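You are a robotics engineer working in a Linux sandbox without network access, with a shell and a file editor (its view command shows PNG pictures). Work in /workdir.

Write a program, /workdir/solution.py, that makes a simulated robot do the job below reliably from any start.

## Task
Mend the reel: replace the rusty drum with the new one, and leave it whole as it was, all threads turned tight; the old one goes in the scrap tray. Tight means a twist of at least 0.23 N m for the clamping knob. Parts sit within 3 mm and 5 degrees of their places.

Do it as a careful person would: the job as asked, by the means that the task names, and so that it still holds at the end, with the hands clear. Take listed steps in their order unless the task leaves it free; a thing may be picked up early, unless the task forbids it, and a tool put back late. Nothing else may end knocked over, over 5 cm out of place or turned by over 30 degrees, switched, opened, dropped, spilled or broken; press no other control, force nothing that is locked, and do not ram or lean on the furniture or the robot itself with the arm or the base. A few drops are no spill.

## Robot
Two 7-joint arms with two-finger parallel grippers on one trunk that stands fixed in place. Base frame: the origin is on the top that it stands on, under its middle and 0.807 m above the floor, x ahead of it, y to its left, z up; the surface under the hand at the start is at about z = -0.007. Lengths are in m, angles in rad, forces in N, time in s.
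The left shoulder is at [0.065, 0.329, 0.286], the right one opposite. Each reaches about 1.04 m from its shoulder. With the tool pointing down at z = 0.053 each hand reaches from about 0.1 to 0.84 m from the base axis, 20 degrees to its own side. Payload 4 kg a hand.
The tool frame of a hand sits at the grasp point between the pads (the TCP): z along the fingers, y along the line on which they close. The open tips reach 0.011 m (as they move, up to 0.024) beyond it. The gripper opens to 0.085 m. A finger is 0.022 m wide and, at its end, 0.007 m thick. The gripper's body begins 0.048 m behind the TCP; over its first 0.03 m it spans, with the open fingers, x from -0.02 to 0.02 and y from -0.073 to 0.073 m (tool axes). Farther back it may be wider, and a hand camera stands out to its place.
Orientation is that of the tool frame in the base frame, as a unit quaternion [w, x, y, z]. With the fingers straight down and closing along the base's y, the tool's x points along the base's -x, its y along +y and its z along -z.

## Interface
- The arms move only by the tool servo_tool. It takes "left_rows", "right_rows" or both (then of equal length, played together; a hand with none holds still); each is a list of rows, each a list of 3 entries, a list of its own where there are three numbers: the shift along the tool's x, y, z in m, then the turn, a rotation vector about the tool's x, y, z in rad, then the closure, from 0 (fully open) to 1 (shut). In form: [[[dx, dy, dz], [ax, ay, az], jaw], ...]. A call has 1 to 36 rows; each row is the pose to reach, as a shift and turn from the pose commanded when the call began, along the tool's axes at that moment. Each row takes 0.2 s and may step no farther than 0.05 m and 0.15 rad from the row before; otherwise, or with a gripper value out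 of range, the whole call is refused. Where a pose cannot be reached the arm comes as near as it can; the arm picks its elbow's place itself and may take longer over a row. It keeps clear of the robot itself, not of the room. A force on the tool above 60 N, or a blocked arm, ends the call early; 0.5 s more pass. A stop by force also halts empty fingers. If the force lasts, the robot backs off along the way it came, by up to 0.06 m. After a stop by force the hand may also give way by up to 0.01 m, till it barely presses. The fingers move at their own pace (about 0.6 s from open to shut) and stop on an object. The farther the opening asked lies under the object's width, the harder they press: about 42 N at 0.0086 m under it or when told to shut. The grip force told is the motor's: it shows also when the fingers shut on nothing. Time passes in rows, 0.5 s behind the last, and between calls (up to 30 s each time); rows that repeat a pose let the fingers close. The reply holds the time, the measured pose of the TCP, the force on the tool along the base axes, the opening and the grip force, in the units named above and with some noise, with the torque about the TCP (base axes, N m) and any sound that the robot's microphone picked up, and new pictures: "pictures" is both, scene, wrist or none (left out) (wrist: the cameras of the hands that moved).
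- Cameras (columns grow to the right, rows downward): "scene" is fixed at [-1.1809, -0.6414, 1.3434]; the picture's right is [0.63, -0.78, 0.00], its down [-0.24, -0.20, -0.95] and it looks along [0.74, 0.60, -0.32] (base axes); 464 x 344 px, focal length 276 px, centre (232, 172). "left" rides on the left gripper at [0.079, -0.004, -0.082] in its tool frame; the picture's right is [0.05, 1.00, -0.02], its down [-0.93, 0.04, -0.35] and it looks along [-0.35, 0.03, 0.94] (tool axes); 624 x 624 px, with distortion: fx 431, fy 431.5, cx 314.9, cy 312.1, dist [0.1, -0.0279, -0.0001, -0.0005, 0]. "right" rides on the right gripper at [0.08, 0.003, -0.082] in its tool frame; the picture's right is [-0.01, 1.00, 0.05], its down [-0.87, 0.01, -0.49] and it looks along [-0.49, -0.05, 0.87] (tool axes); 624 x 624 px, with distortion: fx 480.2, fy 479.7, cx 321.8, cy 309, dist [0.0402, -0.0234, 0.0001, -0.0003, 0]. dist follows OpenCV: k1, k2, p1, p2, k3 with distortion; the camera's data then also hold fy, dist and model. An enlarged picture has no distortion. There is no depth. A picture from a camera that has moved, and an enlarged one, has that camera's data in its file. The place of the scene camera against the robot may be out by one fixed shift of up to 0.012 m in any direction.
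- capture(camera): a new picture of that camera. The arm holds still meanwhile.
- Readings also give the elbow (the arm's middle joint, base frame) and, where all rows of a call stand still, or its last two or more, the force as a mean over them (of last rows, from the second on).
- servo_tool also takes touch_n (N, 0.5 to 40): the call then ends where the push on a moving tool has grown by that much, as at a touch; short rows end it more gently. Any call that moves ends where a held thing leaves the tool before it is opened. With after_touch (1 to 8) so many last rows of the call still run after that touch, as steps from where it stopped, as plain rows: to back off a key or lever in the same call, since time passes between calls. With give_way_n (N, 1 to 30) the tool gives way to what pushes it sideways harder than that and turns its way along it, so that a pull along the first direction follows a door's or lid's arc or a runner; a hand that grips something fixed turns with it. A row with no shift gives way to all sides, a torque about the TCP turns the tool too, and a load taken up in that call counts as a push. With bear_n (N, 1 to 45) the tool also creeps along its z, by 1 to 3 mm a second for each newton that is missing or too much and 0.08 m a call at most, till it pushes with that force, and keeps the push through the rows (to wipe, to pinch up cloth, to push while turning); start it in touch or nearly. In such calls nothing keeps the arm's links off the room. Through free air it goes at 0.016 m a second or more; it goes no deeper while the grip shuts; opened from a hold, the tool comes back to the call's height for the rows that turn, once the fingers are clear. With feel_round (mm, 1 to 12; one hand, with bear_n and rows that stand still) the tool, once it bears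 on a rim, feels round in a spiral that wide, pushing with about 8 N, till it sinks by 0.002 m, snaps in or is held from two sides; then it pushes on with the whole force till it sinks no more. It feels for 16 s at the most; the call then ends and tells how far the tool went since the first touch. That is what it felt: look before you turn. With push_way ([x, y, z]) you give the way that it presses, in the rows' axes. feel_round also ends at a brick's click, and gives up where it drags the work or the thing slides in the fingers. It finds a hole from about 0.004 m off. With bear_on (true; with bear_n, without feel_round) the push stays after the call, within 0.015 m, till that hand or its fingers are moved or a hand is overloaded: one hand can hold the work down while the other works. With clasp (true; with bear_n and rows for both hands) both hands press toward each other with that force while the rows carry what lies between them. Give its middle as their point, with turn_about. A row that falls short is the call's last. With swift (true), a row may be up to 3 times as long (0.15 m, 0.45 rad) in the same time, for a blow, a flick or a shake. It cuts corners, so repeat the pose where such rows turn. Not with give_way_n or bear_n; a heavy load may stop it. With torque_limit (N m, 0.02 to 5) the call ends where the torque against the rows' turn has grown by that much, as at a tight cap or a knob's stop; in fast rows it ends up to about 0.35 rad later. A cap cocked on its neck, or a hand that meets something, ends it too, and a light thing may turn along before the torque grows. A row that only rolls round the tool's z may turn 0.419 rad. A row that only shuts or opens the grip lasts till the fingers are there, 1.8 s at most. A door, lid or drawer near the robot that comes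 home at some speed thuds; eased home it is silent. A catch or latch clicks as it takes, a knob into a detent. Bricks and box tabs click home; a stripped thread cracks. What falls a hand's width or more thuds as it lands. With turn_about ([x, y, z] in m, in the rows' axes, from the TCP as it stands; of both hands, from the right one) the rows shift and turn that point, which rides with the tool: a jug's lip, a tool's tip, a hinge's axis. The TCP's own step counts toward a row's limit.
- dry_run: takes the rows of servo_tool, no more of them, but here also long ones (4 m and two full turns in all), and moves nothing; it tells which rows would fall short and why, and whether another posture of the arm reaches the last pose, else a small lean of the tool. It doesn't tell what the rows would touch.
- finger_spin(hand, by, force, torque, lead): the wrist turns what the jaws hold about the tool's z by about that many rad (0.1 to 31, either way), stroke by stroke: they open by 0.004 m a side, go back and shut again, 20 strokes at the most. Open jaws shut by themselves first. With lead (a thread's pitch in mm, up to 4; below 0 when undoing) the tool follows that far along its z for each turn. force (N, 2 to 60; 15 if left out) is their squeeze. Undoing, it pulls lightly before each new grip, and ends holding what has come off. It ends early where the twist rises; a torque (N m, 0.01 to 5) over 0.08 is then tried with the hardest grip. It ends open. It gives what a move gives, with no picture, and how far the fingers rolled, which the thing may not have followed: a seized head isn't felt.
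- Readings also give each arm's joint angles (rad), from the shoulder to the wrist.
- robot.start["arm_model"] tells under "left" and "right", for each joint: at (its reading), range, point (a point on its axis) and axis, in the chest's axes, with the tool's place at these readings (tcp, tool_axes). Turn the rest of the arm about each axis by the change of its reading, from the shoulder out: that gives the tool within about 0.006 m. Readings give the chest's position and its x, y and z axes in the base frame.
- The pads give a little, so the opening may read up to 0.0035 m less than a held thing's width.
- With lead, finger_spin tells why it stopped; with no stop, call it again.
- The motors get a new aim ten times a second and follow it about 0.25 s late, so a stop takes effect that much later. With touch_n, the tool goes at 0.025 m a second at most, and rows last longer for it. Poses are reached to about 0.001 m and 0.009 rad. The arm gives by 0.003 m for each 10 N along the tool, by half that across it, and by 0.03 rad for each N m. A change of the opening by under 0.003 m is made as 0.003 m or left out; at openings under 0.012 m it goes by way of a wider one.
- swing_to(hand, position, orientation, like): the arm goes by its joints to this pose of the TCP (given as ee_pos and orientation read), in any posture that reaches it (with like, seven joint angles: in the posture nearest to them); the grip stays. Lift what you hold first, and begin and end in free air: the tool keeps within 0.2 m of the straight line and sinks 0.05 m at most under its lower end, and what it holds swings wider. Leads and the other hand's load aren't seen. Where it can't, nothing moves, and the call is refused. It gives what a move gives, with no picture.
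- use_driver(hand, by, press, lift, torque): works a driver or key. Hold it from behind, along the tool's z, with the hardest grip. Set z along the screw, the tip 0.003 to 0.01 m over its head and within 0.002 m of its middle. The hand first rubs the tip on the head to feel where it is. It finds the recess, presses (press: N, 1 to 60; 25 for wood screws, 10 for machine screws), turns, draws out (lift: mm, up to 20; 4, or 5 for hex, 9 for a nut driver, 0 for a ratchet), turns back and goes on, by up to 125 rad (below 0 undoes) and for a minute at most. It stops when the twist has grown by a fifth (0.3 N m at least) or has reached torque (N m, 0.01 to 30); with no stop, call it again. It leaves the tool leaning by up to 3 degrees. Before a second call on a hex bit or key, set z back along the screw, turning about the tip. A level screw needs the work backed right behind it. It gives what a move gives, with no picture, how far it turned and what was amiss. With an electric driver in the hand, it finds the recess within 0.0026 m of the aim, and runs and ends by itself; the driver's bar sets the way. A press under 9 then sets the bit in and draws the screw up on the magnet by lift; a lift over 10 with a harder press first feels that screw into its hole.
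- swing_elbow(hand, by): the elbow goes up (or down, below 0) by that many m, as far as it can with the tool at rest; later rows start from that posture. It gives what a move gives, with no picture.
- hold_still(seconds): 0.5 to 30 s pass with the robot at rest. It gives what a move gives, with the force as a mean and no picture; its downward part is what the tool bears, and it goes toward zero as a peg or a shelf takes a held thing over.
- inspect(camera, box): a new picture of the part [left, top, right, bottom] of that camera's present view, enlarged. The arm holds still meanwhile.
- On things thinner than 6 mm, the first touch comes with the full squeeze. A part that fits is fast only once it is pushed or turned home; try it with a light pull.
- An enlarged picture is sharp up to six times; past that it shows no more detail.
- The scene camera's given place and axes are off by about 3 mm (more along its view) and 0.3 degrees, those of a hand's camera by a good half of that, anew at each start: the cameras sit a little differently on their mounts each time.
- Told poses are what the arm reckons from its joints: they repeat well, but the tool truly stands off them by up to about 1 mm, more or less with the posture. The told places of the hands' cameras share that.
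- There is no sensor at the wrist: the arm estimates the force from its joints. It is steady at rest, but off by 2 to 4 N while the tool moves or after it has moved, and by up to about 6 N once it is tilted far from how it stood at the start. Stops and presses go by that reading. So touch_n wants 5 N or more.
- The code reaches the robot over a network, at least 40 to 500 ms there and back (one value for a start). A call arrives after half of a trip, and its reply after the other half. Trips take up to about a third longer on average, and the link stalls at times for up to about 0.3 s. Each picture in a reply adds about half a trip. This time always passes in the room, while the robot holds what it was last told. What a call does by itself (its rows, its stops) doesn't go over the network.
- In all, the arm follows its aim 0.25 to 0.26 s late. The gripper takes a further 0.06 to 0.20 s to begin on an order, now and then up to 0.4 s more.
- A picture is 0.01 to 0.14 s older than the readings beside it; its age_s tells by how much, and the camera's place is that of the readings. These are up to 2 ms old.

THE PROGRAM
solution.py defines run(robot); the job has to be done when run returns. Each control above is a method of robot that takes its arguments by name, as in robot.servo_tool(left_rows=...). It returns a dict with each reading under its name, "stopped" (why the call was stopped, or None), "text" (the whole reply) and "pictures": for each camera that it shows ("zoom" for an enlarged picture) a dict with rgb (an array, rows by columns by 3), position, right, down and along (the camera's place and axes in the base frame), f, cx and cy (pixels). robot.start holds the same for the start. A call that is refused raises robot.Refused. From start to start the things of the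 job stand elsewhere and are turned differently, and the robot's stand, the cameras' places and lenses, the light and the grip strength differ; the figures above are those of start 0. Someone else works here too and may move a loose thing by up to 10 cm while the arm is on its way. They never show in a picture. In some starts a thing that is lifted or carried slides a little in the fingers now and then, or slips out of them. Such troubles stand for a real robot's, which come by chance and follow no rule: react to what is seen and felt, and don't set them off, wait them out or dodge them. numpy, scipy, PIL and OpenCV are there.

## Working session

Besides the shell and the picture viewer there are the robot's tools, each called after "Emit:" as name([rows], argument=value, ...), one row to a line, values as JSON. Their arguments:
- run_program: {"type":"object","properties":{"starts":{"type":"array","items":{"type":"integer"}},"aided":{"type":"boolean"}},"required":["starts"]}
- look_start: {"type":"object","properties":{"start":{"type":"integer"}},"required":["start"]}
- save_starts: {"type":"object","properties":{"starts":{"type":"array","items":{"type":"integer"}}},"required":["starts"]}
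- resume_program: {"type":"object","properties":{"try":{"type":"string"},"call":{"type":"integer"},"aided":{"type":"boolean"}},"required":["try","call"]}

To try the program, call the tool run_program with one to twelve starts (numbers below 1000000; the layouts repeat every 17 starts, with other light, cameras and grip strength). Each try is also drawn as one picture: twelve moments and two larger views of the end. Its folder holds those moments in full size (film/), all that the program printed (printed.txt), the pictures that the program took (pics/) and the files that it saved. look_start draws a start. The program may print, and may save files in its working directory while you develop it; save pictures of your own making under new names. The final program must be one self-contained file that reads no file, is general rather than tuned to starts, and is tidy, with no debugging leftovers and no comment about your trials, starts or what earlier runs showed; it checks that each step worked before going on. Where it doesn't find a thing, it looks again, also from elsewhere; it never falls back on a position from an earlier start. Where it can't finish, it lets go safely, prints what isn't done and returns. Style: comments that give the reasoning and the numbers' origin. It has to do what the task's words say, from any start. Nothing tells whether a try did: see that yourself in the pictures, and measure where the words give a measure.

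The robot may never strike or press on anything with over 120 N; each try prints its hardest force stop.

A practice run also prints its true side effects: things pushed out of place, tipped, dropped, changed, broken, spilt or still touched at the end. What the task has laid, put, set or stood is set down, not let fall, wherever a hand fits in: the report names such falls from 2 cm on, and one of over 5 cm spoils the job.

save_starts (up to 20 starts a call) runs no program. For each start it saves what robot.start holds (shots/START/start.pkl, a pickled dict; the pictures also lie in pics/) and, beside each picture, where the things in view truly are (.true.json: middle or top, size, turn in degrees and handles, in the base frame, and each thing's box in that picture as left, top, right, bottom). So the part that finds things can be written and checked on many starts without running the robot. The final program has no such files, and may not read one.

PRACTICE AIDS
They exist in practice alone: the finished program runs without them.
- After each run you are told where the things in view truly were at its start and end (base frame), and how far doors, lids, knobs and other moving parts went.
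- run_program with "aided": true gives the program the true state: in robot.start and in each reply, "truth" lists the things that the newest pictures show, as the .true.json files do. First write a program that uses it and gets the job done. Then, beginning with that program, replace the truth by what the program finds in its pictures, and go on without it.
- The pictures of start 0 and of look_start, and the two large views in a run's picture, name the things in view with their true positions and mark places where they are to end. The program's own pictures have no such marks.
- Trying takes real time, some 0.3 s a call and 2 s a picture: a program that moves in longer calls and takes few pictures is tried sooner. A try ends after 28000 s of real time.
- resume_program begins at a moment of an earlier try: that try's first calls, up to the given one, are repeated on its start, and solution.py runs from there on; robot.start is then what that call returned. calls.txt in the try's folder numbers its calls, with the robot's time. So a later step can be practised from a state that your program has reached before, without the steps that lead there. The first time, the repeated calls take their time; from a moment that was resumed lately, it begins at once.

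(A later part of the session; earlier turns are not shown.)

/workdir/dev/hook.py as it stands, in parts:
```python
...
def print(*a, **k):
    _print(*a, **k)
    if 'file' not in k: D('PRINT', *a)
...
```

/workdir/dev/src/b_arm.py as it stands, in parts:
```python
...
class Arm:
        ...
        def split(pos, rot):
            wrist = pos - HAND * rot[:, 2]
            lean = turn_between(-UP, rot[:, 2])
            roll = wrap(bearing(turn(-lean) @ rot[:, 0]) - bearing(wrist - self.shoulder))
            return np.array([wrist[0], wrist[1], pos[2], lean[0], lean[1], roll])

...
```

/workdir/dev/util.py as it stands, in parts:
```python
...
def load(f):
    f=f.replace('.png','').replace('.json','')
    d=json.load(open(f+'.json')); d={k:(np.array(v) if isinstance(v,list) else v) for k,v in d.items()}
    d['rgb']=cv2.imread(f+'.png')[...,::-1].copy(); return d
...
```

```bash
cd /workdir/dev; cat > t_knobz.py <<'E'
import pickle,sys,numpy as np
for d in sys.argv[1:]:
    L=pickle.load(open(f'../runs/{d}/log.pkl','rb')); print('==',d); last=None
    for r in L:
        t={x['name']:x for x in r.get('truth') or []}
        if 'clamping knob' in t and 'reel frame' in t:
            k,f=t['clamping knob'],t['reel frame']
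            v=np.round(1000*(np.array(k['centre'])-f['centre']),2)
            if last is None or np.abs(v-last).max()>0.15:
                print(r['call'][0], v, {a:k[a] for a in k if a not in('name','centre','box','size','handles')}, 'fz',f['centre'][2], 'size',f['size'] if last is None else '')
                last=v
E
python3 t_knobz.py 023_start0 024_start0 024_start3 024_start6 024_start14 | cut -c1-220
```

```text
== 023_start0
11 [ 0.  0. 30.] {'yaw': -72.0, 'tilt': 0, 'foot_top_z': [0.05, 0.068]} fz 0.029 size [0.167, 0.102, 0.071]
74 [ 0.  0. 31.] {'yaw': -71.0, 'tilt': 0, 'foot_top_z': [0.051, 0.069]} fz 0.029 size 
81 [ 0.  0. 32.] {'yaw': 109.0, 'tilt': 0, 'foot_top_z': [0.052, 0.069]} fz 0.029 size 
95 [ 1.  0. 33.] {'yaw': 108.0, 'tilt': 0, 'foot_top_z': [0.053, 0.071]} fz 0.029 size 
96 [ 0.  0. 33.] {'yaw': 108.0, 'tilt': 0, 'foot_top_z': [0.053, 0.071]} fz 0.029 size 
109 [ 0.  0. 34.] {'yaw': 107.0, 'tilt': 0, 'foot_top_z': [0.054, 0.072]} fz 0.029 size 
123 [ 0.  0. 35.] {'yaw': 40.0, 'tilt': 0, 'foot_top_z': [0.055, 0.073]} fz 0.029 size 
130 [ 0.  0. 36.] {'yaw': -140.0, 'tilt': 0, 'foot_top_z': [0.056, 0.073]} fz 0.029 size 
144 [ 0.  0. 37.] {'yaw': -140.0, 'tilt': 0, 'foot_top_z': [0.057, 0.075]} fz 0.029 size 
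158 [ 0.  0. 38.] {'yaw': -140.0, 'tilt': 0, 'foot_top_z': [0.058, 0.076]} fz 0.029 size 
182 [ 0. -1. 76.] {'yaw': 44.0, 'tilt': 0, 'foot_top_z': [0.097, 0.114]} fz 0.029 size 
183 [131.  83.  76.] {'yaw': 8.0, 'tilt': 0, 'foot_top_z': [0.096, 0.114]} fz 0.029 size 
184 [130.  82.  77.] {'yaw': 8.0, 'tilt': 0, 'foot_top_z': [0.097, 0.115]} fz 0.029 size 
185 [129.  82.  76.] {'yaw': 7.0, 'tilt': 0, 'foot_top_z': [0.096, 0.114]} fz 0.029 size 
186 [130.  82.  13.] {'yaw': 6.0, 'tilt': 0, 'foot_top_z': [0.033, 0.051]} fz 0.029 size 
187 [129.  83.  14.] {'yaw': 6.0, 'tilt': 1, 'foot_top_z': [0.033, 0.052]} fz 0.029 size 
188 [129.  81.  13.] {'yaw': 6.0, 'tilt': 0, 'foot_top_z': [0.033, 0.051]} fz 0.029 size 
189 [129.  82. -24.] {'yaw': 6.0, 'tilt': 0, 'foot_top_z': [-0.003, 0.014]} fz 0.029 size 
190 [129.  83. -27.] {'yaw': 6.0, 'tilt': 0, 'foot_top_z': [-0.007, 0.011]} fz 0.029 size 
192 [136.  81. -26.] {'yaw': 5.0, 'tilt': 4, 'foot_top_z': [-0.008, 0.013]} fz 0.029 size 
193 [136.  81. -27.] {'yaw': 5.0, 'tilt': 0, 'foot_top_z': [-0.007, 0.011]} fz 0.029 size 
204 [137.  82. -27.] {'yaw': 5.0, 'tilt': 0, 'foot_top_z': [-0.007, 0.011]} fz 0.029 size 
213 [137.  83. -27.] {'yaw': 5.0, 'tilt': 0, 'foot_top_z': [-0.007, 0.011]} fz 0.029 size 
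215 [136.  83. -27.] {'yaw': 5.0, 'tilt': 0, 'foot_top_z': [-0.007, 0.011]} fz 0.029 size 
228 [136.  84. -27.] {'yaw': 5.0, 'tilt': 0, 'foot_top_z': [-0.007, 0.011]} fz 0.029 size 
351 [137.  84. -27.] {'yaw': 5.0, 'tilt': 0, 'foot_top_z': [-0.007, 0.011]} fz 0.029 size 
376 [137.  85.  75.] {'yaw': 5.0, 'tilt': 0, 'foot_top_z': [0.095, 0.113]} fz 0.029 size 
377 [ 0. -1. 74.] {'yaw': -85.0, 'tilt': 0, 'foot_top_z': [0.094, 0.112]} fz 0.029 size 
379 [ 0.  1. 76.] {'yaw': -85.0, 'tilt': 0, 'foot_top_z': [0.096, 0.113]} fz 0.029 size 
380 [ 0.  0. 48.] {'yaw': -85.0, 'tilt': 0, 'foot_top_z': [0.068, 0.086]} fz 0.029 size 
381 [ 0.  0. 49.] {'yaw': -85.0, 'tilt': 0, 'foot_top_z': [0.069, 0.087]} fz 0.029 size 
382 [ 0.  0. 48.] {'yaw': -85.0, 'tilt': 0, 'foot_top_z': [0.068, 0.086]} fz 0.029 size 
383 [ 0.  1. 40.] {'yaw': -85.0, 'tilt': 0, 'foot_top_z': [0.06, 0.078]} fz 0.029 size 
384 [ 0.  0. 38.] {'yaw': -85.0, 'tilt': 0, 'foot_top_z': [0.058, 0.076]} fz 0.029 size 
386 [-1.  2. 75.] {'yaw': -85.0, 'tilt': 0, 'foot_top_z': [0.096, 0.113]} fz 0.029 size 
387 [ 0.  2. 74.] {'yaw': -85.0, 'tilt': 0, 'foot_top_z': [0.094, 0.112]} fz 0.029 size 
389 [ 0.  1. 75.] {'yaw': -86.0, 'tilt': 0, 'foot_top_z': [0.095, 0.113]} fz 0.029 size 
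390 [ 0. -1. 48.] {'yaw': -87.0, 'tilt': 0, 'foot_top_z': [0.068, 0.086]} fz 0.029 size 
391 [-1.  1. 49.] {'yaw': -86.0, 'tilt': 0, 'foot_top_z': [0.069, 0.087]} fz 0.029 size 
392 [-1. -1. 48.] {'yaw': -86.0, 'tilt': 0, 'foot_top_z': [0.068, 0.086]} fz 0.029 size 
393 [ 0.  0. 38.] {'yaw': -86.0, 'tilt': 0, 'foot_top_z': [0.058, 0.076]} fz 0.029 size 
396 [ 1.  3. 75.] {'yaw': -86.0, 'tilt': 0, 'foot_top_z': [0.095, 0.113]} fz 0.029 size 
398 [ 2.  3. 75.] {'yaw': -85.0, 'tilt': 0, 'foot_top_z': [0.095, 0.113]} fz 0.029 size 
399 [ 0. -1. 75.] {'yaw': -85.0, 'tilt': 0, 'foot_top_z': [0.095, 0.113]} fz 0.029 size 
400 [ 0.  0. 48.] {'yaw': -85.0, 'tilt': 0, 'foot_top_z': [0.068, 0.086]} fz 0.029 size 
403 [ 0.  0. 38.] {'yaw': -85.0, 'tilt': 0, 'foot_top_z': [0.058, 0.076]} fz 0.029 size 
406 [ 1.  3. 75.] {'yaw': -85.0, 'tilt': 0, 'foot_top_z': [0.095, 0.113]} fz 0.029 size 
407 [ 1.  4. 75.] {'yaw': -85.0, 'tilt': 0, 'foot_top_z': [0.095, 0.113]} fz 0.029 size 
408 [ 1.  3. 75.] {'yaw': -85.0, 'tilt': 0, 'foot_top_z': [0.095, 0.113]} fz 0.029 size 
409 [ 0.  0. 75.] {'yaw': -85.0, 'tilt': 0, 'foot_top_z': [0.095, 0.113]} fz 0.029 size 
410 [ 2. -1. 48.] {'yaw': -85.0, 'tilt': 0, 'foot_top_z': [0.068, 0.086]} fz 0.029 size 
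411 [ 0. -1. 49.] {'yaw': -85.0, 'tilt': 0, 'foot_top_z': [0.069, 0.087]} fz 0.029 size 
413 [ 0.  0. 38.] {'yaw': -85.0, 'tilt': 0, 'foot_top_z': [0.058, 0.076]} fz 0.029 size 
416 [ 1.  3. 75.] {'yaw': -85.0, 'tilt': 0, 'foot_top_z': [0.095, 0.113]} fz 0.029 size 
417 [ 0.  3. 75.] {'yaw': -85.0, 'tilt': 0, 'foot_top_z': [0.095, 0.112]} fz 0.029 size 
419 [ 0. -1. 74.] {'yaw': -85.0, 'tilt': 0, 'foot_top_z': [0.094, 0.112]} fz 0.029 size 
420 [ 0.  0. 49.] {'yaw': -85.0, 'tilt': 1, 'foot_top_z': [0.069, 0.087]} fz 0.029 size 
422 [ 0. -1. 49.] {'yaw': -86.0, 'tilt': 1, 'foot_top_z': [0.069, 0.087]} fz 0.029 size 
423 [ 0.  0. 39.] {'yaw': -86.0, 'tilt': 1, 'foot_top_z': [0.059, 0.078]} fz 0.029 size 
424 [ 0.  0. 38.] {'yaw': -86.0, 'tilt': 0, 'foot_top_z': [0.058, 0.076]} fz 0.029 size 
== 024_start0
11 [ 0.  0. 30.] {'yaw': -72.0, 'tilt': 0, 'foot_top_z': [0.05, 0.068]} fz 0.029 size [0.167, 0.102, 0.071]
66 [ 0.  0. 31.] {'yaw': -160.0, 'tilt': 0, 'foot_top_z': [0.051, 0.068]} fz 0.029 size 
74 [ 0.  0. 32.] {'yaw': 110.0, 'tilt': 0, 'foot_top_z': [0.052, 0.069]} fz 0.029 size 
86 [ 0.  0. 33.] {'yaw': 156.0, 'tilt': 0, 'foot_top_z': [0.053, 0.071]} fz 0.029 size 
94 [ 0.  0. 34.] {'yaw': 66.0, 'tilt': 0, 'foot_top_z': [0.054, 0.072]} fz 0.029 size 
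102 [ 0.  0. 35.] {'yaw': -23.0, 'tilt': 0, 'foot_top_z': [0.055, 0.073]} fz 0.029 size 
110 [ 0.  0. 36.] {'yaw': -115.0, 'tilt': 0, 'foot_top_z': [0.056, 0.074]} fz 0.029 size 
118 [ 0.  0. 37.] {'yaw': 154.0, 'tilt': 0, 'foot_top_z': [0.057, 0.074]} fz 0.029 size 
126 [ 0.  0. 38.] {'yaw': 64.0, 'tilt': 0, 'foot_top_z': [0.058, 0.075]} fz 0.029 size 
192 [ 1.  0. 38.] {'yaw': -166.0, 'tilt': 0, 'foot_top_z': [0.096, 0.114]} fz 0.067 size 
193 [ 0. -1. 39.] {'yaw': -173.0, 'tilt': 1, 'foot_top_z': [0.096, 0.115]} fz 0.067 size 
195 [-1.  0. 38.] {'yaw': -172.0, 'tilt': 1, 'foot_top_z': [0.098, 0.116]} fz 0.069 size 
196 [ 0.  0. 38.] {'yaw': -172.0, 'tilt': 0, 'foot_top_z': [0.058, 0.076]} fz 0.029 size 
198 [-1.  0. 38.] {'yaw': -172.0, 'tilt': 0, 'foot_top_z': [0.094, 0.112]} fz 0.065 size 
199 [ 0.  0. 38.] {'yaw': -172.0, 'tilt': 1, 'foot_top_z': [0.097, 0.115]} fz 0.068 size 
200 [ 0.  0. 39.] {'yaw': -172.0, 'tilt': 1, 'foot_top_z': [0.096, 0.115]} fz 0.067 size 
201 [ 0.  0. 38.] {'yaw': -172.0, 'tilt': 1, 'foot_top_z': [0.098, 0.116]} fz 0.069 size 
202 [-1. -1. 39.] {'yaw': -172.0, 'tilt': 1, 'foot_top_z': [0.085, 0.104]} fz 0.056 size 
203 [ 0.  0. 38.] {'yaw': -172.0, 'tilt': 1, 'foot_top_z': [0.085, 0.104]} fz 0.057 size 
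204 [ 0. -1. 38.] {'yaw': -172.0, 'tilt': 1, 'foot_top_z': [0.094, 0.112]} fz 0.065 size 
205 [ 0.  0. 39.] {'yaw': 37.0, 'tilt': 0, 'foot_top_z': [0.094, 0.113]} fz 0.065 size 
206 [ 0.  0. 38.] {'yaw': 37.0, 'tilt': 0, 'foot_top_z': [0.096, 0.114]} fz 0.067 size 
207 [ 0.  1. 38.] {'yaw': 37.0, 'tilt': 0, 'foot_top_z': [0.096, 0.114]} fz 0.067 size 
208 [ 0.  0. 38.] {'yaw': 37.0, 'tilt': 1, 'foot_top_z': [0.098, 0.116]} fz 0.069 size 
211 [ 0.  1. 38.] {'yaw': 37.0, 'tilt': 1, 'foot_top_z': [0.096, 0.115]} fz 0.067 size 
212 [ 1.  0. 38.] {'yaw': -173.0, 'tilt': 1, 'foot_top_z': [0.095, 0.113]} fz 0.066 size 
213 [ 0.  0. 38.] {'yaw': -172.0, 'tilt': 0, 'foot_top_z': [0.095, 0.113]} fz 0.066 size 
215 [ 0. -1. 38.] {'yaw': -172.0, 'tilt': 0, 'foot_top_z': [0.097, 0.115]} fz 0.068 size 
216 [ 0.  0. 39.] {'yaw': -172.0, 'tilt': 0, 'foot_top_z': [0.059, 0.076]} fz 0.029 size 
217 [ 1. -1. 38.] {'yaw': -171.0, 'tilt': 0, 'foot_top_z': [0.059, 0.077]} fz 0.03 size 
218 [ 0.  0. 38.] {'yaw': -171.0, 'tilt': 1, 'foot_top_z': [0.095, 0.114]} fz 0.067 size 
219 [-1.  0. 38.] {'yaw': 52.0, 'tilt': 1, 'foot_top_z': [0.096, 0.114]} fz 0.067 size 
220 [ 0.  0. 38.] {'yaw': 52.0, 'tilt': 0, 'foot_top_z': [0.096, 0.114]} fz 0.067 size 
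223 [ 0.  1. 38.] {'yaw': 53.0, 'tilt': 0, 'foot_top_z': [0.064, 0.081]} fz 0.034 size 
224 [ 0.  0. 38.] {'yaw': 53.0, 'tilt': 0, 'foot_top_z': [0.064, 0.082]} fz 0.035 size 
== 024_start3
1 [ 0.  0. 29.] {'yaw': -98.0, 'tilt': 0, 'foot_top_z': [0.05, 0.067]} fz 0.03 size [0.162, 0.099, 0.069]
62 [-1.  0. 29.] {'yaw': -98.0, 'tilt': 0, 'foot_top_z': [0.05, 0.067]} fz 0.03 size 
64 [ 0.  0. 29.] {'yaw': 36.0, 'tilt': 0, 'foot_top_z': [0.051, 0.068]} fz 0.03 size 
67 [ 0.  0. 30.] {'yaw': 172.0, 'tilt': 0, 'foot_top_z': [0.051, 0.068]} fz 0.03 size 
75 [ 0.  0. 31.] {'yaw': 82.0, 'tilt': 0, 'foot_top_z': [0.052, 0.069]} fz 0.03 size 
87 [ 0.  0. 32.] {'yaw': 127.0, 'tilt': 0, 'foot_top_z': [0.053, 0.071]} fz 0.03 size 
95 [ 0.  0. 33.] {'yaw': 37.0, 'tilt': 0, 'foot_top_z': [0.054, 0.071]} fz 0.03 size 
103 [ 0.  0. 34.] {'yaw': -52.0, 'tilt': 0, 'foot_top_z': [0.055, 0.072]} fz 0.03 size 
111 [ 0.  0. 35.] {'yaw': -142.0, 'tilt': 0, 'foot_top_z': [0.056, 0.073]} fz 0.03 size 
123 [ 0.  0. 36.] {'yaw': -97.0, 'tilt': 0, 'foot_top_z': [0.057, 0.074]} fz 0.03 size 
144 [ 0.  0. 77.] {'yaw': 37.0, 'tilt': 0, 'foot_top_z': [0.098, 0.115]} fz 0.03 size 
145 [-142.   47.   76.] {'yaw': 67.0, 'tilt': 0, 'foot_top_z': [0.097, 0.114]} fz 0.03 size 
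147 [-141.   47.   78.] {'yaw': 67.0, 'tilt': 0, 'foot_top_z': [0.099, 0.117]} fz 0.03 size 
148 [-142.   47.    3.] {'yaw': 67.0, 'tilt': 0, 'foot_top_z': [0.024, 0.042]} fz 0.03 size 
149 [-143.   47.    5.] {'yaw': 68.0, 'tilt': 0, 'foot_top_z': [0.026, 0.043]} fz 0.03 size 
150 [-142.   48.    5.] {'yaw': 67.0, 'tilt': 0, 'foot_top_z': [0.026, 0.044]} fz 0.03 size 
151 [-141.   47.    4.] {'yaw': 67.0, 'tilt': 0, 'foot_top_z': [0.026, 0.043]} fz 0.03 size 
152 [-142.   48.  -26.] {'yaw': 67.0, 'tilt': 0, 'foot_top_z': [-0.005, 0.013]} fz 0.03 size 
== 024_start6
10 [ 0.  0. 31.] {'yaw': 106.0, 'tilt': 0, 'foot_top_z': [0.053, 0.071]} fz 0.031 size [0.163, 0.1, 0.07]
62 [ 0.  0. 32.] {'yaw': -119.0, 'tilt': 0, 'foot_top_z': [0.054, 0.071]} fz 0.031 size 
74 [ 0.  0. 33.] {'yaw': -74.0, 'tilt': 0, 'foot_top_z': [0.055, 0.073]} fz 0.031 size 
82 [ 0.  0. 34.] {'yaw': -164.0, 'tilt': 0, 'foot_top_z': [0.056, 0.073]} fz 0.031 size 
90 [ 0.  0. 35.] {'yaw': 106.0, 'tilt': 0, 'foot_top_z': [0.057, 0.074]} fz 0.031 size 
98 [ 0.  0. 36.] {'yaw': 16.0, 'tilt': 0, 'foot_top_z': [0.058, 0.075]} fz 0.031 size 
110 [ 0.  0. 37.] {'yaw': 61.0, 'tilt': 0, 'foot_top_z': [0.059, 0.077]} fz 0.031 size 
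136 [ 0.  1. 37.] {'yaw': 173.0, 'tilt': 0, 'foot_top_z': [0.06, 0.077]} fz 0.031 size 
137 [ 0.  0. 37.] {'yaw': 173.0, 'tilt': 0, 'foot_top_z': [0.098, 0.116]} fz 0.07 size 
149 [ 1.  0. 37.] {'yaw': 128.0, 'tilt': 0, 'foot_top_z': [0.099, 0.117]} fz 0.071 size 
150 [ 0.  1. 37.] {'yaw': 142.0, 'tilt': 0, 'foot_top_z': [0.095, 0.113]} fz 0.067 size 
153 [ 0.  2. 37.] {'yaw': 142.0, 'tilt': 3, 'foot_top_z': [0.086, 0.105]} fz 0.059 size 
155 [ 0.  3. 37.] {'yaw': 142.0, 'tilt': 4, 'foot_top_z': [0.087, 0.107]} fz 0.06 size 
156 [ 0. -1. 37.] {'yaw': 48.0, 'tilt': 1, 'foot_top_z': [0.09, 0.108]} fz 0.062 size 
157 [ 0.  1. 37.] {'yaw': 21.0, 'tilt': 0, 'foot_top_z': [0.099, 0.116]} fz 0.071 size 
158 [ 0.  0. 37.] {'yaw': 21.0, 'tilt': 0, 'foot_top_z': [0.098, 0.115]} fz 0.07 size 
164 [ 0. -1. 37.] {'yaw': -172.0, 'tilt': 1, 'foot_top_z': [0.099, 0.116]} fz 0.07 size 
165 [ 0.  0. 37.] {'yaw': -172.0, 'tilt': 0, 'foot_top_z': [0.099, 0.116]} fz 0.07 size 
168 [ 0.  0. 36.] {'yaw': -172.0, 'tilt': 0, 'foot_top_z': [0.067, 0.084]} fz 0.039 size 
169 [ 0.  0. 37.] {'yaw': -172.0, 'tilt': 0, 'foot_top_z': [0.067, 0.085]} fz 0.039 size 
== 024_start14
10 [ 0.  0. 31.] {'yaw': 147.0, 'tilt': 0, 'foot_top_z': [0.05, 0.067]} fz 0.027 size [0.167, 0.102, 0.071]
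```

```bash
cd /workdir; for s in 3 6 14; do echo == $s; grep -c stroke runs/024_start$s/dbg.txt;  grep -E "calibrated|turning|hold" runs/024_start$s/dbg.txt | cut -c1-200; done; grep -A30 "hold" runs/024_start14/dbg.txt | cut -c1-170 | head -24; grep -v stroke runs/024_start3/dbg.txt | cut -c1-170 | sed -n 12,50p
```

```text
== 3
17
[45 t=133] calibrated right [ 2.1  2.2 -4.   1.5 -2.3 -1.5] [ 1.1 -1.  -0.2  3.8 -0.7  3.2] top -4.5 scale 0.993
[48 t=146] turning 0.60 [0.07, 0.32, 0.04, 0.84, -1.35] 4s
[59 t=179] hold [ 0.6 -0.6 -2.1] [-3.2  5.4 24.3]
== 6
14
[44 t=140] calibrated right [-0.2  0.9 -0.2  0.3 -3.7 -1.3] [ 1.7  0.4 -3.1 -2.   1.2  0. ] top -3.0 scale 1.003
[46 t=149] turning 0.22 [-0.1, 0.5, -0.24, 0.71, 0.64] 4s
[58 t=187] hold [ 0.1 -0.4 -3.1] [-5.1  8.1 24.4]
== 14
9
[44 t=140] calibrated right [-1.7  0.   0.   0.8  0.7 -3.6] [ 2.2 -0.4 -0.2 -3.7 -2.2 -6.8] top -9.6 scale 1.025
[47 t=155] turning 0.36 [0.07, 0.04, 0.07, 0.88, -0.71] 4s
[58 t=189] hold [-0.3 -0.5 -2. ] [-2.9  5.8 24.7]
[58 t=189] hold [-0.3 -0.5 -2. ] [-2.9  5.8 24.7]
[62 t=199]   stroke None 2.35 -0.18 w 30.7 [-0.1  0.2 -1.1] H [-1.5  5.  24.2] q3 -0.31
[66 t=209]   stroke None 2.36 -0.19 w 30.7 [ 1.7 -3.5 -2.6] H [-0.9  4.9 23.7] q3 -0.29
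[70 t=218]   stroke None 2.36 -0.06 w 30.7 [-1.2 -7.   0.2] H [-0.7  5.  23.8] q3 -0.28
[74 t=228]   stroke None 2.35 -0.07 w 30.7 [-0.3 -8.1  3.4] H [-0.2  5.  23.7] q3 -0.26
[78 t=238]   stroke None 2.35 -0.07 w 30.7 [ -0.7 -10.2   3.5] H [ 0.4  6.1 24.7] q3 -0.25
[82 t=248]   stroke None 2.35 -0.08 w 30.7 [ 8.6 -5.6  1.4] H [ 1.8  6.4 23.6] q3 -0.24
[86 t=258]   stroke None 2.34 -0.49 w 30.7 [11.3 -8.  -1. ] H [ 0.7  6.1 24.9] q3 -0.23
[89 t=264] PRINT Traceback (most recent call last):
  File "solution.py", line 1335, in run
    try: _run(LOG)
         ~~~~^^^^^
  File "solution.py", line 1302, in run
    job.unscrew()
    ~~~~~~~~~~~^^
  File "solution.py", line 1281, in unscrew
    self.stroke(least, least + STROKE, min(lift, rise), FAST if lift else SLOW)
    ~~~~~~~~~~~^^^^^^^^^^^^^^^^^^^^^^^^^^^^^^^^^^^^^^^^^^^^^^^^^^^^^^^^^^^^^^^^
  File "solution.py", line 1358, in g
    r = f(self, *a, **k); after(self, before, r, _time.process_time() - t0, *a, **k); return r
  File "solution.py", line 1255, in stroke
    raise Trouble("the fingers did not shut on the knob")
<run_path>.Trouble: the fingers did not shut on the knob

[59 t=179] hold [ 0.6 -0.6 -2.1] [-3.2  5.4 24.3]
[131 t=339]   fit frame ok 0.78 d [ 0.6 -0.9  0. ] dyaw 0.5 tilt 0.0 h 0.0 TRUE err [ 0.1 -0.3 -0.8] tilt 0
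[131 t=339]   fit knob ok 0.86 d [-0.3  0.4 -0.7] dyaw 0.1 tilt 0.0 h 62.3 TRUE err [-0.1  0.1 -0.1] tilt 0
[136 t=358] PLAN knob bench 3.70 right 5.50 tilt 0 0s
[140 t=371]   fit frame ok 0.85 d [ 0.1 -0.1  0. ] dyaw 0.0 tilt 0.0 h 0.0 TRUE err [ 0.2 -0.4 -0.8] tilt 0
[140 t=371]   fit knob ok 0.81 d [-0.  -0.   0.1] dyaw 0.2 tilt 0.0 h 62.4 TRUE err [-0.1 -0.1  0. ] tilt 0
[144 t=377] picked knob 0.0296
[146 t=380]   fit knob ok 0.83 d [-0.2 -0.   0. ] dyaw 0.0 tilt 0.2 h 102.2 TRUE err [-0.2  0.2 -0.4] tilt 0
[152 t=392]   touch [-0.   0.7  7.5] [-0.9 -0.3  3. ]
[153 t=392]   fit knob ok 0.79 d [ 0.3 -0.2  0. ] dyaw -0.2 tilt 0.3 h -0.5 TRUE err [ 0.2 -0.5 -0.4] tilt 0
[156 t=397]   fit knob ok 0.86 d [0.1 0.4 0. ] dyaw 0.0 tilt 0.3 h -0.5 TRUE err [ 0.3 -0.2 -0.4] tilt 0
[156 t=397] put knob bench True [252. 293.  -5.]
[156 t=397] PLAN plate knob 3.68 right 0.00 tilt 0 0s
[158 t=400]   fit frame ok 0.81 d [ 0. -0.  0.] dyaw -0.1 tilt 0.0 h 0.0 TRUE err [ 0.2 -0.4 -0.8] tilt 0
[158 t=400]   fit plate ok 0.57 d [-0.   0.1  0.2] dyaw 0.0 tilt 0.0 h 52.2 TRUE err [ 0.2 -0.3 -0.1] tilt 0
[162 t=407] PRINT   [162] ['stopped in row 6 (right hand): the held thing left the tool; the commanded pose is now the measured one']
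[162 t=407] PRINT the part slipped out of the fingers; trying again
[165 t=410]   fit plate ok 0.70 d [-23.4  14.1 -49.7] dyaw -0.3 tilt 0.6 h 2.2 TRUE err [-23.2  13.8 -49.8] tilt 0
[165 t=410] PRINT no hand has room to grip the plate; trying again
[166 t=414] PRINT no hand has room to grip the plate; trying again
[167 t=415] PRINT no hand has room to grip the plate; trying again
[168 t=416] PRINT no hand has room to grip the plate; trying again
[169 t=417] PRINT no hand has room to grip the plate; trying again
[170 t=418] PRINT no hand has room to grip the plate; trying again
[171 t=419] PRINT no hand has room to grip the plate; trying again
[172 t=420] PRINT Traceback (most recent call last):
  File "solution.py", line 1335, in run
    try: _run(LOG)
         ~~~~^^^^^
  File "solution.py", line 1305, in run
    job.move(name, goal)
    ~~~~~~~~^^^^^^^^^^^^
  File "solution.py", line 1142, in move
    raise Trouble(f"the {name} could not be brought to the {goal}")
<run_path>.Trouble: the plate could not be brought to the knob

[172 t=420] PRINT calls 172 pictures 23
```

```bash
cd /workdir/dev; cat > t_log.py <<'E'
import pickle,sys,numpy as np
np.set_printoptions(precision=1,suppress=True,linewidth=200)
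d,a,b=sys.argv[1],int(sys.argv[2]),int(sys.argv[3]); names=sys.argv[4:]
L=pickle.load(open(f'../runs/{d}/log.pkl','rb'))
for r in L[a-1:b]:
    t={x['name']:x for x in r.get('truth') or []}
    s=' '.join(f"{n[:5]}{[round(1000*c) for c in t[n]['centre']]} {t[n].get('yaw')} t{t[n].get('tilt')}" for n in t if any(m in n for m in names))
    print(r['call'][0],'R',1000*np.array(r['right_ee_pos']),f"w{1000*r['right_width']:.1f}",np.array(r['right_force']),'L',1000*np.array(r['left_ee_pos']),s)
E
python3 t_log.py 024_start14 57 89 knob frame plate; python3 t_log.py 024_start0 122 148 knob frame
```

```text
57 R [230.6 353.7 120.9] w44.5 [-0.9 -0.2 -2.5] L [167.6 423.8  17.5] 
58 R [230.2 353.1  75.8] w44.5 [-1.3 -1.6 -0.8] L [167.7 423.7  17.5] 
59 R [230.2 353.1  76.2] w44.5 [-1.3 -1.7 -0.8] L [167.7 423.7  17.5] 
60 R [230.1 353.1  76. ] w44.5 [-1.3 -1.7 -0.8] L [167.7 423.7  17.5] 
61 R [230.2 353.1  76. ] w30.7 [-1.1 -1.6 -0.9] L [167.7 423.6  17.5] 
62 R [230.8 352.7  76. ] w30.7 [-0.1  0.2 -1.1] L [168.  423.6  17.5] 
63 R [230.8 352.6  76.1] w44.7 [ 0.3 -1.4 -0.6] L [168.  423.6  17.5] 
64 R [230.  353.2  76.4] w44.7 [-0.4 -2.2 -0.4] L [168.  423.5  17.5] 
65 R [229.9 352.8  76.6] w30.7 [-0.6 -4.7 -0.7] L [168.1 423.5  17.5] 
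66 R [231.3 352.2  77.1] w30.7 [ 1.7 -3.5 -2.6] L [168.1 423.5  17.5] 
67 R [230.3 353.2  77. ] w44.7 [-0.2 -1.1 -0.2] L [168.1 423.5  17.5] 
68 R [230.3 353.6  77.2] w45.2 [ 0.   0.4 -1.6] L [168.2 423.4  17.5] 
69 R [230.4 352.6  76.9] w30.7 [-2.  -3.3 -0.3] L [168.2 423.4  17.5] 
70 R [231.3 352.2  77.3] w30.7 [-1.2 -7.   0.2] L [168.3 423.4  17.5] 
71 R [231.3 352.1  77.4] w44.7 [-0.3  1.5 -2. ] L [168.3 423.4  17.5] 
72 R [229.8 354.7  77.7] w44.7 [-0.3 -1.6 -0.5] L [168.3 423.3  17.5] 
73 R [229.2 353.1  78.1] w30.7 [-1.7 -5.   0.1] L [168.3 423.3  17.5] 
74 R [232.2 351.1  78.8] w30.7 [-0.3 -8.1  3.4] L [168.4 423.4  17.5] 
75 R [232.2 351.1  79.1] w45.2 [-1.  -0.2 -0.3] L [168.4 423.4  17.5] 
76 R [229.6 356.7  78. ] w45.2 [ 1.  -2.2 -1.8] L [168.4 423.3  17.5] 
77 R [228.7 353.1  77.8] w30.7 [-2.9 -8.2  3.9] L [168.5 423.3  17.5] 
78 R [234.5 351.7  78.6] w30.7 [ -0.7 -10.2   3.5] L [168.7 423.6  17.5] 
79 R [234.5 351.7  78.7] w45.2 [-2.7  0.2  0.5] L [168.7 423.6  17.5] 
80 R [226.3 358.1  78.9] w44.7 [-1.4 -1.7 -1.3] L [168.8 423.5  17.5] 
81 R [225.9 355.2  79.1] w30.7 [-3.  -8.7  1.1] L [168.8 423.5  17.5] 
82 R [239.9 351.7  79.6] w30.7 [ 8.6 -5.6  1.4] L [168.9 424.4  17.5] 
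83 R [240.1 351.7  79.8] w44.7 [-0.8 -1.5 -0.9] L [168.9 424.4  17.5] 
84 R [222.  357.2  78.7] w44.7 [ 0.  -0.8 -1.8] L [168.9 424.3  17.5] 
85 R [221.6 359.3  78.6] w30.7 [ 1.1  3.7 -0.8] L [168.9 424.2  17.5] 
86 R [244.2 346.3  79.3] w30.7 [11.3 -8.  -1. ] L [168.6 424.4  17.5] 
87 R [244.5 346.3  79.3] w44.7 [-0.4 -1.9  0.4] L [168.6 424.3  17.5] 
88 R [215.7 357.9  80.8] w44.7 [-2.3 -2.5 -2.8] L [168.6 424.2  17.5] 
89 R [213.1 359.6  81.7] w21.3 [-3.2  1.2 -2.3] L [168.6 424.1  17.5] 
122 R [183.9  56.   84.9] w30.8 [-2.2 -1.2 -0.1] L [200.5 147.7  21.1] reel [186, 56, 29] -71.0 t0 clamp[186, 56, 66] -71.0 t0
123 R [183.9  56.   84.9] w44.8 [1.  1.5 0.4] L [200.5 147.7  21.2] reel [186, 56, 29] -71.0 t0 clamp[186, 56, 66] -71.0 t0
124 R [187.4  58.1  86.7] w44.8 [-0.3  0.  -1.1] L [200.5 147.7  21.2] reel [186, 56, 29] -71.0 t0 clamp[186, 56, 66] -71.0 t0
125 R [187.6  57.4  86.5] w30.8 [ 1.3 -1.4 -0.2] L [200.4 147.8  21.2] reel [186, 56, 29] -71.0 t0 clamp[186, 56, 66] -71.0 t0
126 R [184.2  56.1  87.2] w30.8 [-3.6 -2.1  2. ] L [200.5 147.8  21.2] reel [186, 56, 29] -71.0 t0 clamp[186, 56, 67] 64.0 t0
127 R [184.2  56.1  87.2] w45.2 [-0.5  1.1  0.5] L [200.5 147.8  21.2] reel [186, 56, 29] -71.0 t0 clamp[186, 56, 67] 65.0 t0
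128 R [187.3  58.   85.1] w45.2 [-0.4  0.5  0.6] L [200.5 147.8  21.2] reel [186, 56, 29] -71.0 t0 clamp[186, 56, 67] 65.0 t0
129 R [187.8  57.4  85.2] w31.2 [ 0.3 -2.2  0.9] L [200.5 147.8  21.2] reel [186, 56, 29] -71.0 t0 clamp[186, 56, 67] 64.0 t0
130 R [184.8  55.9  85.5] w31.2 [-3.6 -0.2 -0.8] L [200.7 147.7  21.2] reel [186, 56, 29] -71.0 t0 clamp[186, 56, 67] -160.0 t0
131 R [184.8  55.9  85.5] w45.2 [ 0.5  1.  -0.1] L [200.7 147.7  21.2] reel [186, 56, 29] -71.0 t0 clamp[186, 56, 67] -160.0 t0
132 R [185.9  57.4  86.8] w45.2 [0.3 0.9 0.1] L [200.7 147.6  21.2] reel [186, 56, 29] -71.0 t0 clamp[186, 56, 67] -160.0 t0
133 R [186.2  56.7 123.1] w45.2 [-0.7  1.  -1.3] L [200.7 147.6  21.2] reel [186, 56, 29] -71.0 t0 clamp[186, 56, 67] -160.0 t0
134 R [186.2  56.8 122.8] w45.2 [-0.7  1.  -1.3] L [200.7 147.6  21.2] reel [186, 56, 29] -71.0 t0 clamp[186, 56, 67] -160.0 t0
135 R [ 164.  -568.8  309.5] w45.2 [ 0.2  1.  -0.6] L [200.7 147.6  21.2] reel [186, 56, 29] -71.0 t0 clamp[186, 56, 67] -160.0 t0
136 R [ 167.1 -568.4  309.5] w45.2 [0.7 2.  0.6] L [200.7 147.6  21.2] reel [186, 56, 29] -71.0 t0 clamp[186, 56, 67] -160.0 t0
137 R [ 167.2 -568.4  309.7] w45.2 [0.6 2.  0.7] L [201.1 147.3 115.1] reel [186, 56, 29] -71.0 t0 clamp[186, 56, 67] -160.0 t0
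138 R [ 167.2 -568.3  309.7] w45.2 [0.7 2.  0.7] L [165.8 568.9 310.2] reel [186, 56, 29] -71.0 t0 clamp[186, 56, 67] -160.0 t0
139 R [ 167.2 -568.4  309.7] w45.2 [0.5 2.2 0.5] L [166.5 568.7 310.4] reel [186, 56, 29] -71.0 t0 clamp[186, 56, 67] -160.0 t0
140 R [186.4  56.2 123.8] w45.2 [0.2 2.  0.4] L [166.5 568.6 310.4] reel [186, 56, 29] -71.0 t0 clamp[186, 56, 67] -160.0 t0
141 R [186.8  55.7 123.2] w45.2 [ 0.3 -0.7 -0.3] L [166.5 568.6 310.4] reel [186, 56, 29] -71.0 t0 clamp[186, 56, 67] -160.0 t0
142 R [186.8  55.6 123. ] w45.2 [ 0.2 -0.6 -0.2] L [166.6 568.6 310.4] reel [186, 56, 29] -71.0 t0 clamp[186, 56, 67] -160.0 t0
143 R [186.8  55.6 123. ] w45.2 [ 0.1  0.2 -0.3] L [166.5 568.6 310.4] reel [186, 56, 29] -71.0 t0 clamp[186, 56, 67] -160.0 t0
144 R [186.7  55.8  85.6] w45.2 [0.6 1.5 0. ] L [166.5 568.6 310.4] reel [186, 56, 29] -71.0 t0 clamp[186, 56, 67] -160.0 t0
145 R [186.7  55.9  85.8] w30.8 [0.6 1.4 0.5] L [166.5 568.6 310.4] reel [186, 56, 29] -71.0 t0 clamp[186, 56, 67] -160.0 t0
146 R [186.9  55.  122.8] w30.8 [  0.7   0.3 -14.8] L [166.6 568.6 310.3] reel [186, 55, 66] -71.0 t0 clamp[186, 55, 104] -160.0 t0
147 R [283.  113.5 124.2] w21.1 [ 0.5  1.2 -1.2] L [166.5 568.6 310.5] reel [240, 81, 29] -77.0 t0 clamp[240, 81, 67] -166.0 t0
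148 R [282.9 113.4 124.3] w21.1 [-0.6  0.7  0.1] L [166.5 568.6 310.3] reel [240, 81, 29] -77.0 t0 clamp[240, 81, 67] -166.0 t0
```

View /workdir/runs/024_start14/film.png

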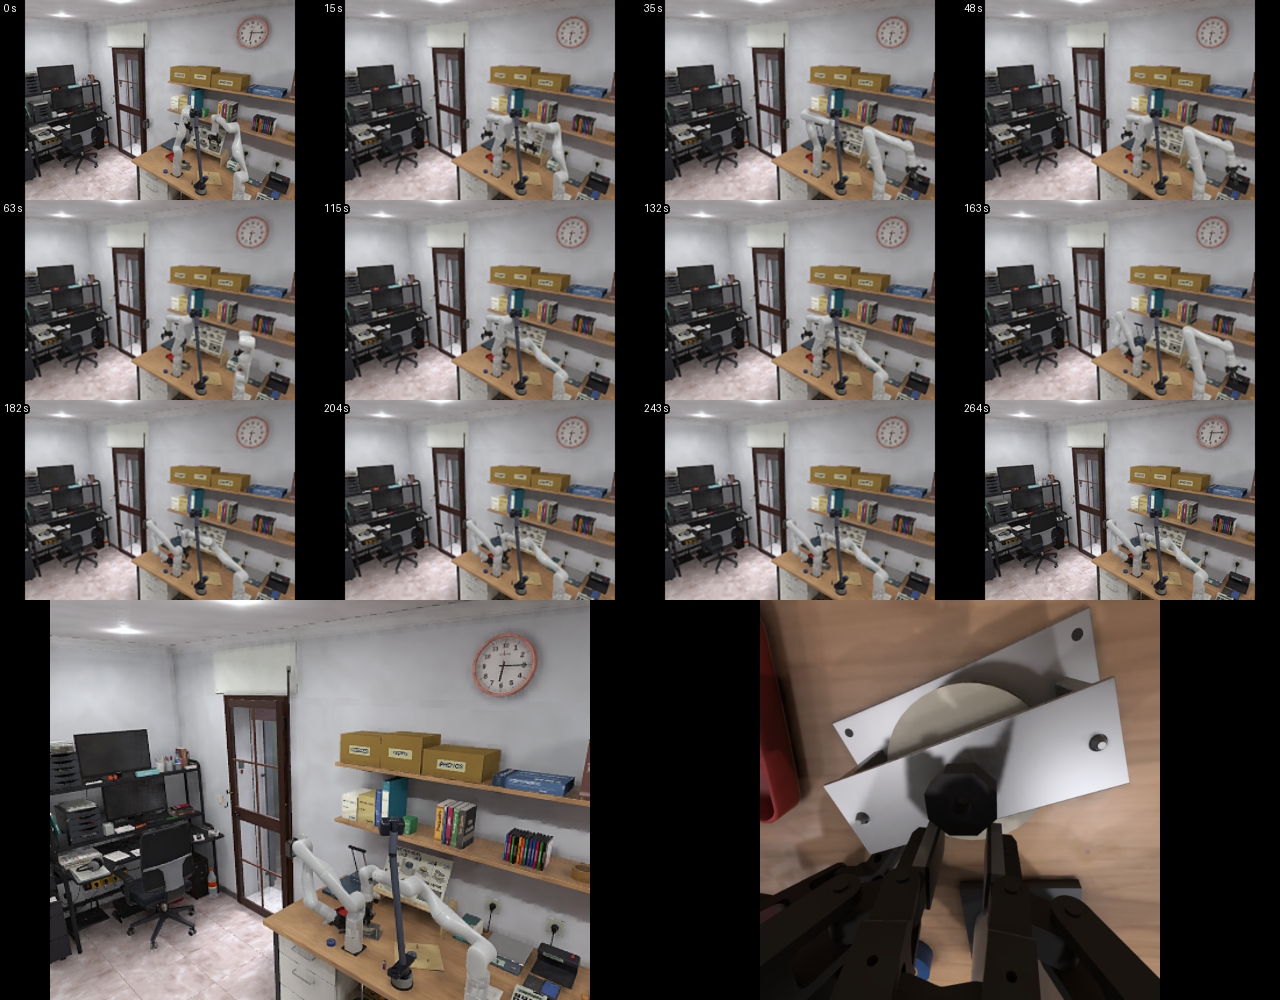

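```bash
cd /workdir/dev; cat > t_rows.py <<'E'
import pickle,sys,numpy as np
from scipy.spatial.transform import Rotation as R
np.set_printoptions(precision=1,suppress=True,linewidth=200)
d,a,b=sys.argv[1],int(sys.argv[2]),int(sys.argv[3])
L=pickle.load(open(f'../runs/{d}/log.pkl','rb'))
def pose(r): return np.array(r['right_ee_pos']),R.from_quat(np.roll(r['right_orientation'],-1)).as_matrix()
cp,cr=pose(L[a-2])
for p,r in zip(L[a-2:b],L[a-1:b]):
    rows=r['call'][2].get('right_rows')
    if not rows: continue
    P0,R0=pose(p);P1,R1=pose(r)
    cp=cp+cr@rows[-1][0]; cr=cr@R.from_rotvec(rows[-1][1]).as_matrix()
    print(r['call'][0],len(rows),'asked',1000*R0@rows[-1][0],'went',1000*(P1-P0),'meas-cmd',1000*(P1-cp),1000*R.from_matrix(R1@cr.T).as_rotvec(),'z',1000*R1[:2,2],[l[:90] for l in r['text'].split('\n') if 'row' in l or 'command' in l])
E
python3 t_rows.py 024_start14 58 89
```

```text
58 9 asked [ -0.2  -0.6 -44.9] went [ -0.4  -0.6 -45.1] meas-cmd [-0.2  0.  -0.2] [-2.   0.2  2. ] z [ 0. -0.] []
59 2 asked [0. 0. 0.] went [0.  0.  0.4] meas-cmd [-0.2  0.   0.2] [-2.   0.2  2. ] z [ 0. -0.] []
60 1 asked [ 0.2 -0.  -0.2] went [-0.1  0.  -0.2] meas-cmd [-0.5  0.   0.2] [-2.   0.2  2.6] z [ 0. -0.] []
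61 2 asked [0. 0. 0.] went [0.1 0.  0. ] meas-cmd [-0.4  0.   0.2] [-2.   0.2  2.6] z [ 0. -0.] []
62 30 asked [ 0.2 -0.   0.6] went [ 0.6 -0.4  0. ] meas-cmd [ 0.1 -0.4 -0.3] [-3.8  1.1 -3.7] z [-0.9 -1.8] []
63 2 asked [0. 0. 0.] went [ 0.  -0.1  0.1] meas-cmd [ 0.1 -0.5 -0.2] [-3.8  1.1 -3.7] z [-0.9 -1.8] []
64 13 asked [-0.4  0.5  0.5] went [-0.8  0.6  0.3] meas-cmd [-0.3 -0.4 -0.4] [ 0.  -1.2 -3.2] z [2.4 3.8] []
65 2 asked [0. 0. 0.] went [-0.1 -0.4  0.2] meas-cmd [-0.4 -0.8 -0.2] [-1.9 -1.  -3.2] z [2.2 1.8] []
66 13 asked [0.5 0.3 0.5] went [ 1.4 -0.6  0.5] meas-cmd [ 0.5 -1.7 -0.2] [-5.5  0.8  2.2] z [-1.9 -3.5] []
67 2 asked [0. 0. 0.] went [-1.   1.  -0.1] meas-cmd [-0.5 -0.7 -0.3] [-5.5  0.8  2.2] z [-1.9 -3.5] []
68 13 asked [ 0.1 -0.1  0.1] went [0.  0.4 0.2] meas-cmd [-0.6 -0.2 -0.2] [ 0.3 -1.7 -1.2] z [2.6 5.8] []
69 2 asked [0. 0. 0.] went [ 0.1 -1.  -0.3] meas-cmd [-0.5 -1.2 -0.5] [-1.7 -1.5 -3.4] z [2.4 3.8] []
70 13 asked [-0.   0.5  0.8] went [ 0.9 -0.4  0.4] meas-cmd [ 0.4 -2.1 -0.9] [-6.1  3.  -2.6] z [-4.6 -4.4] []
71 2 asked [0. 0. 0.] went [ 0.  -0.1  0.1] meas-cmd [ 0.4 -2.2 -0.8] [-4.3  2.1 -2.6] z [-3.6 -2.6] []
72 13 asked [-0.9  1.   0.3] went [-1.5  2.6  0.3] meas-cmd [-0.1 -0.6 -0.8] [-0.1  3.7 -2. ] z [-1.6  4.2] []
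73 2 asked [0. 0. 0.] went [-0.6 -1.6  0.4] meas-cmd [-0.7 -2.2 -0.4] [-4.1  4.1  0. ] z [-2.   0.2] []
74 13 asked [ 1.2 -0.   0.1] went [ 3.  -2.   0.7] meas-cmd [ 1.1 -4.2  0.2] [-7.7  1.5 -3.6] z [ 2.6 -3.6] []
75 2 asked [0. 0. 0.] went [0.  0.  0.3] meas-cmd [ 1.1 -4.2  0.5] [-7.7  1.5 -1.8] z [ 2.6 -3.6] []
76 13 asked [-1.8  2.  -0.9] went [-2.6  5.6 -1.1] meas-cmd [ 0.3 -0.6  0.2] [ 0.2  0.7 -5.2] z [0.8 8. ] []
77 2 asked [0. 0. 0.] went [-0.9 -3.6 -0.2] meas-cmd [-0.6 -4.2  0. ] [-9.6  3.6 -3.2] z [-2.2 -1.8] []
78 13 asked [ 1.7 -0.   1. ] went [ 5.8 -1.4  0.8] meas-cmd [ 3.5 -5.5 -0.2] [-14.9   2.   -9.6] z [ 1.7 -5.4] []
79 2 asked [0. 0. 0.] went [0.  0.  0.1] meas-cmd [ 3.5 -5.5 -0.1] [-12.3   2.8  -6.9] z [ 0.8 -2.7] []
80 13 asked [-4.1  1.4  0.1] went [-8.2  6.4  0.2] meas-cmd [-0.5 -0.5  0. ] [ 1.5 -0.4 -4.3] z [ 3.3 13.8] []
81 2 asked [0. 0. 0.] went [-0.4 -2.9  0.2] meas-cmd [-0.9 -3.4  0.2] [-8.3  2.5 -4.3] z [0.4 4. ] []
82 13 asked [ 4.5 -2.1  0.3] went [14.  -3.5  0.5] meas-cmd [ 8.6 -4.8  0.5] [-14.6  -1.  -12.4] z [ 3.4 -6.3] []
83 2 asked [0. 0. 0.] went [0.2 0.  0.2] meas-cmd [ 8.8 -4.8  0.7] [-14.5   3.5 -12.4] z [-1.1 -6.2] []
84 13 asked [-9.7  1.4 -0.4] went [-18.1   5.5  -1.1] meas-cmd [ 0.4 -0.6  0. ] [ 1.4  2.1 -7.8] z [ 1.4 15.9] []
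85 2 asked [0. 0. 0.] went [-0.4  2.1 -0.1] meas-cmd [ 0.   1.5 -0.1] [ 7.4  1.5 -1.8] z [ 1.9 21.9] []
86 13 asked [ 8.8 -6.2  1.3] went [ 22.6 -13.    0.7] meas-cmd [13.8 -5.3 -0.8] [-10.7 -11.6 -17. ] z [ 12.9 -18.3] []
87 2 asked [0. 0. 0.] went [0.3 0.  0. ] meas-cmd [14.1 -5.3 -0.8] [-10.6  -7.1 -14.3] z [  8.4 -18.1] []
88 13 asked [-14.1   6.8   0.6] went [-28.8  11.6   1.5] meas-cmd [-0.5 -0.3 -0.1] [-1.8  2.1 -3.8] z [-9.3  8.8] []
89 2 asked [0. 0. 0.] went [-2.6  1.7  0.9] meas-cmd [-3.1  1.4  0.8] [2.4 3.8 0.2] z [-10.9  13. ] []
```

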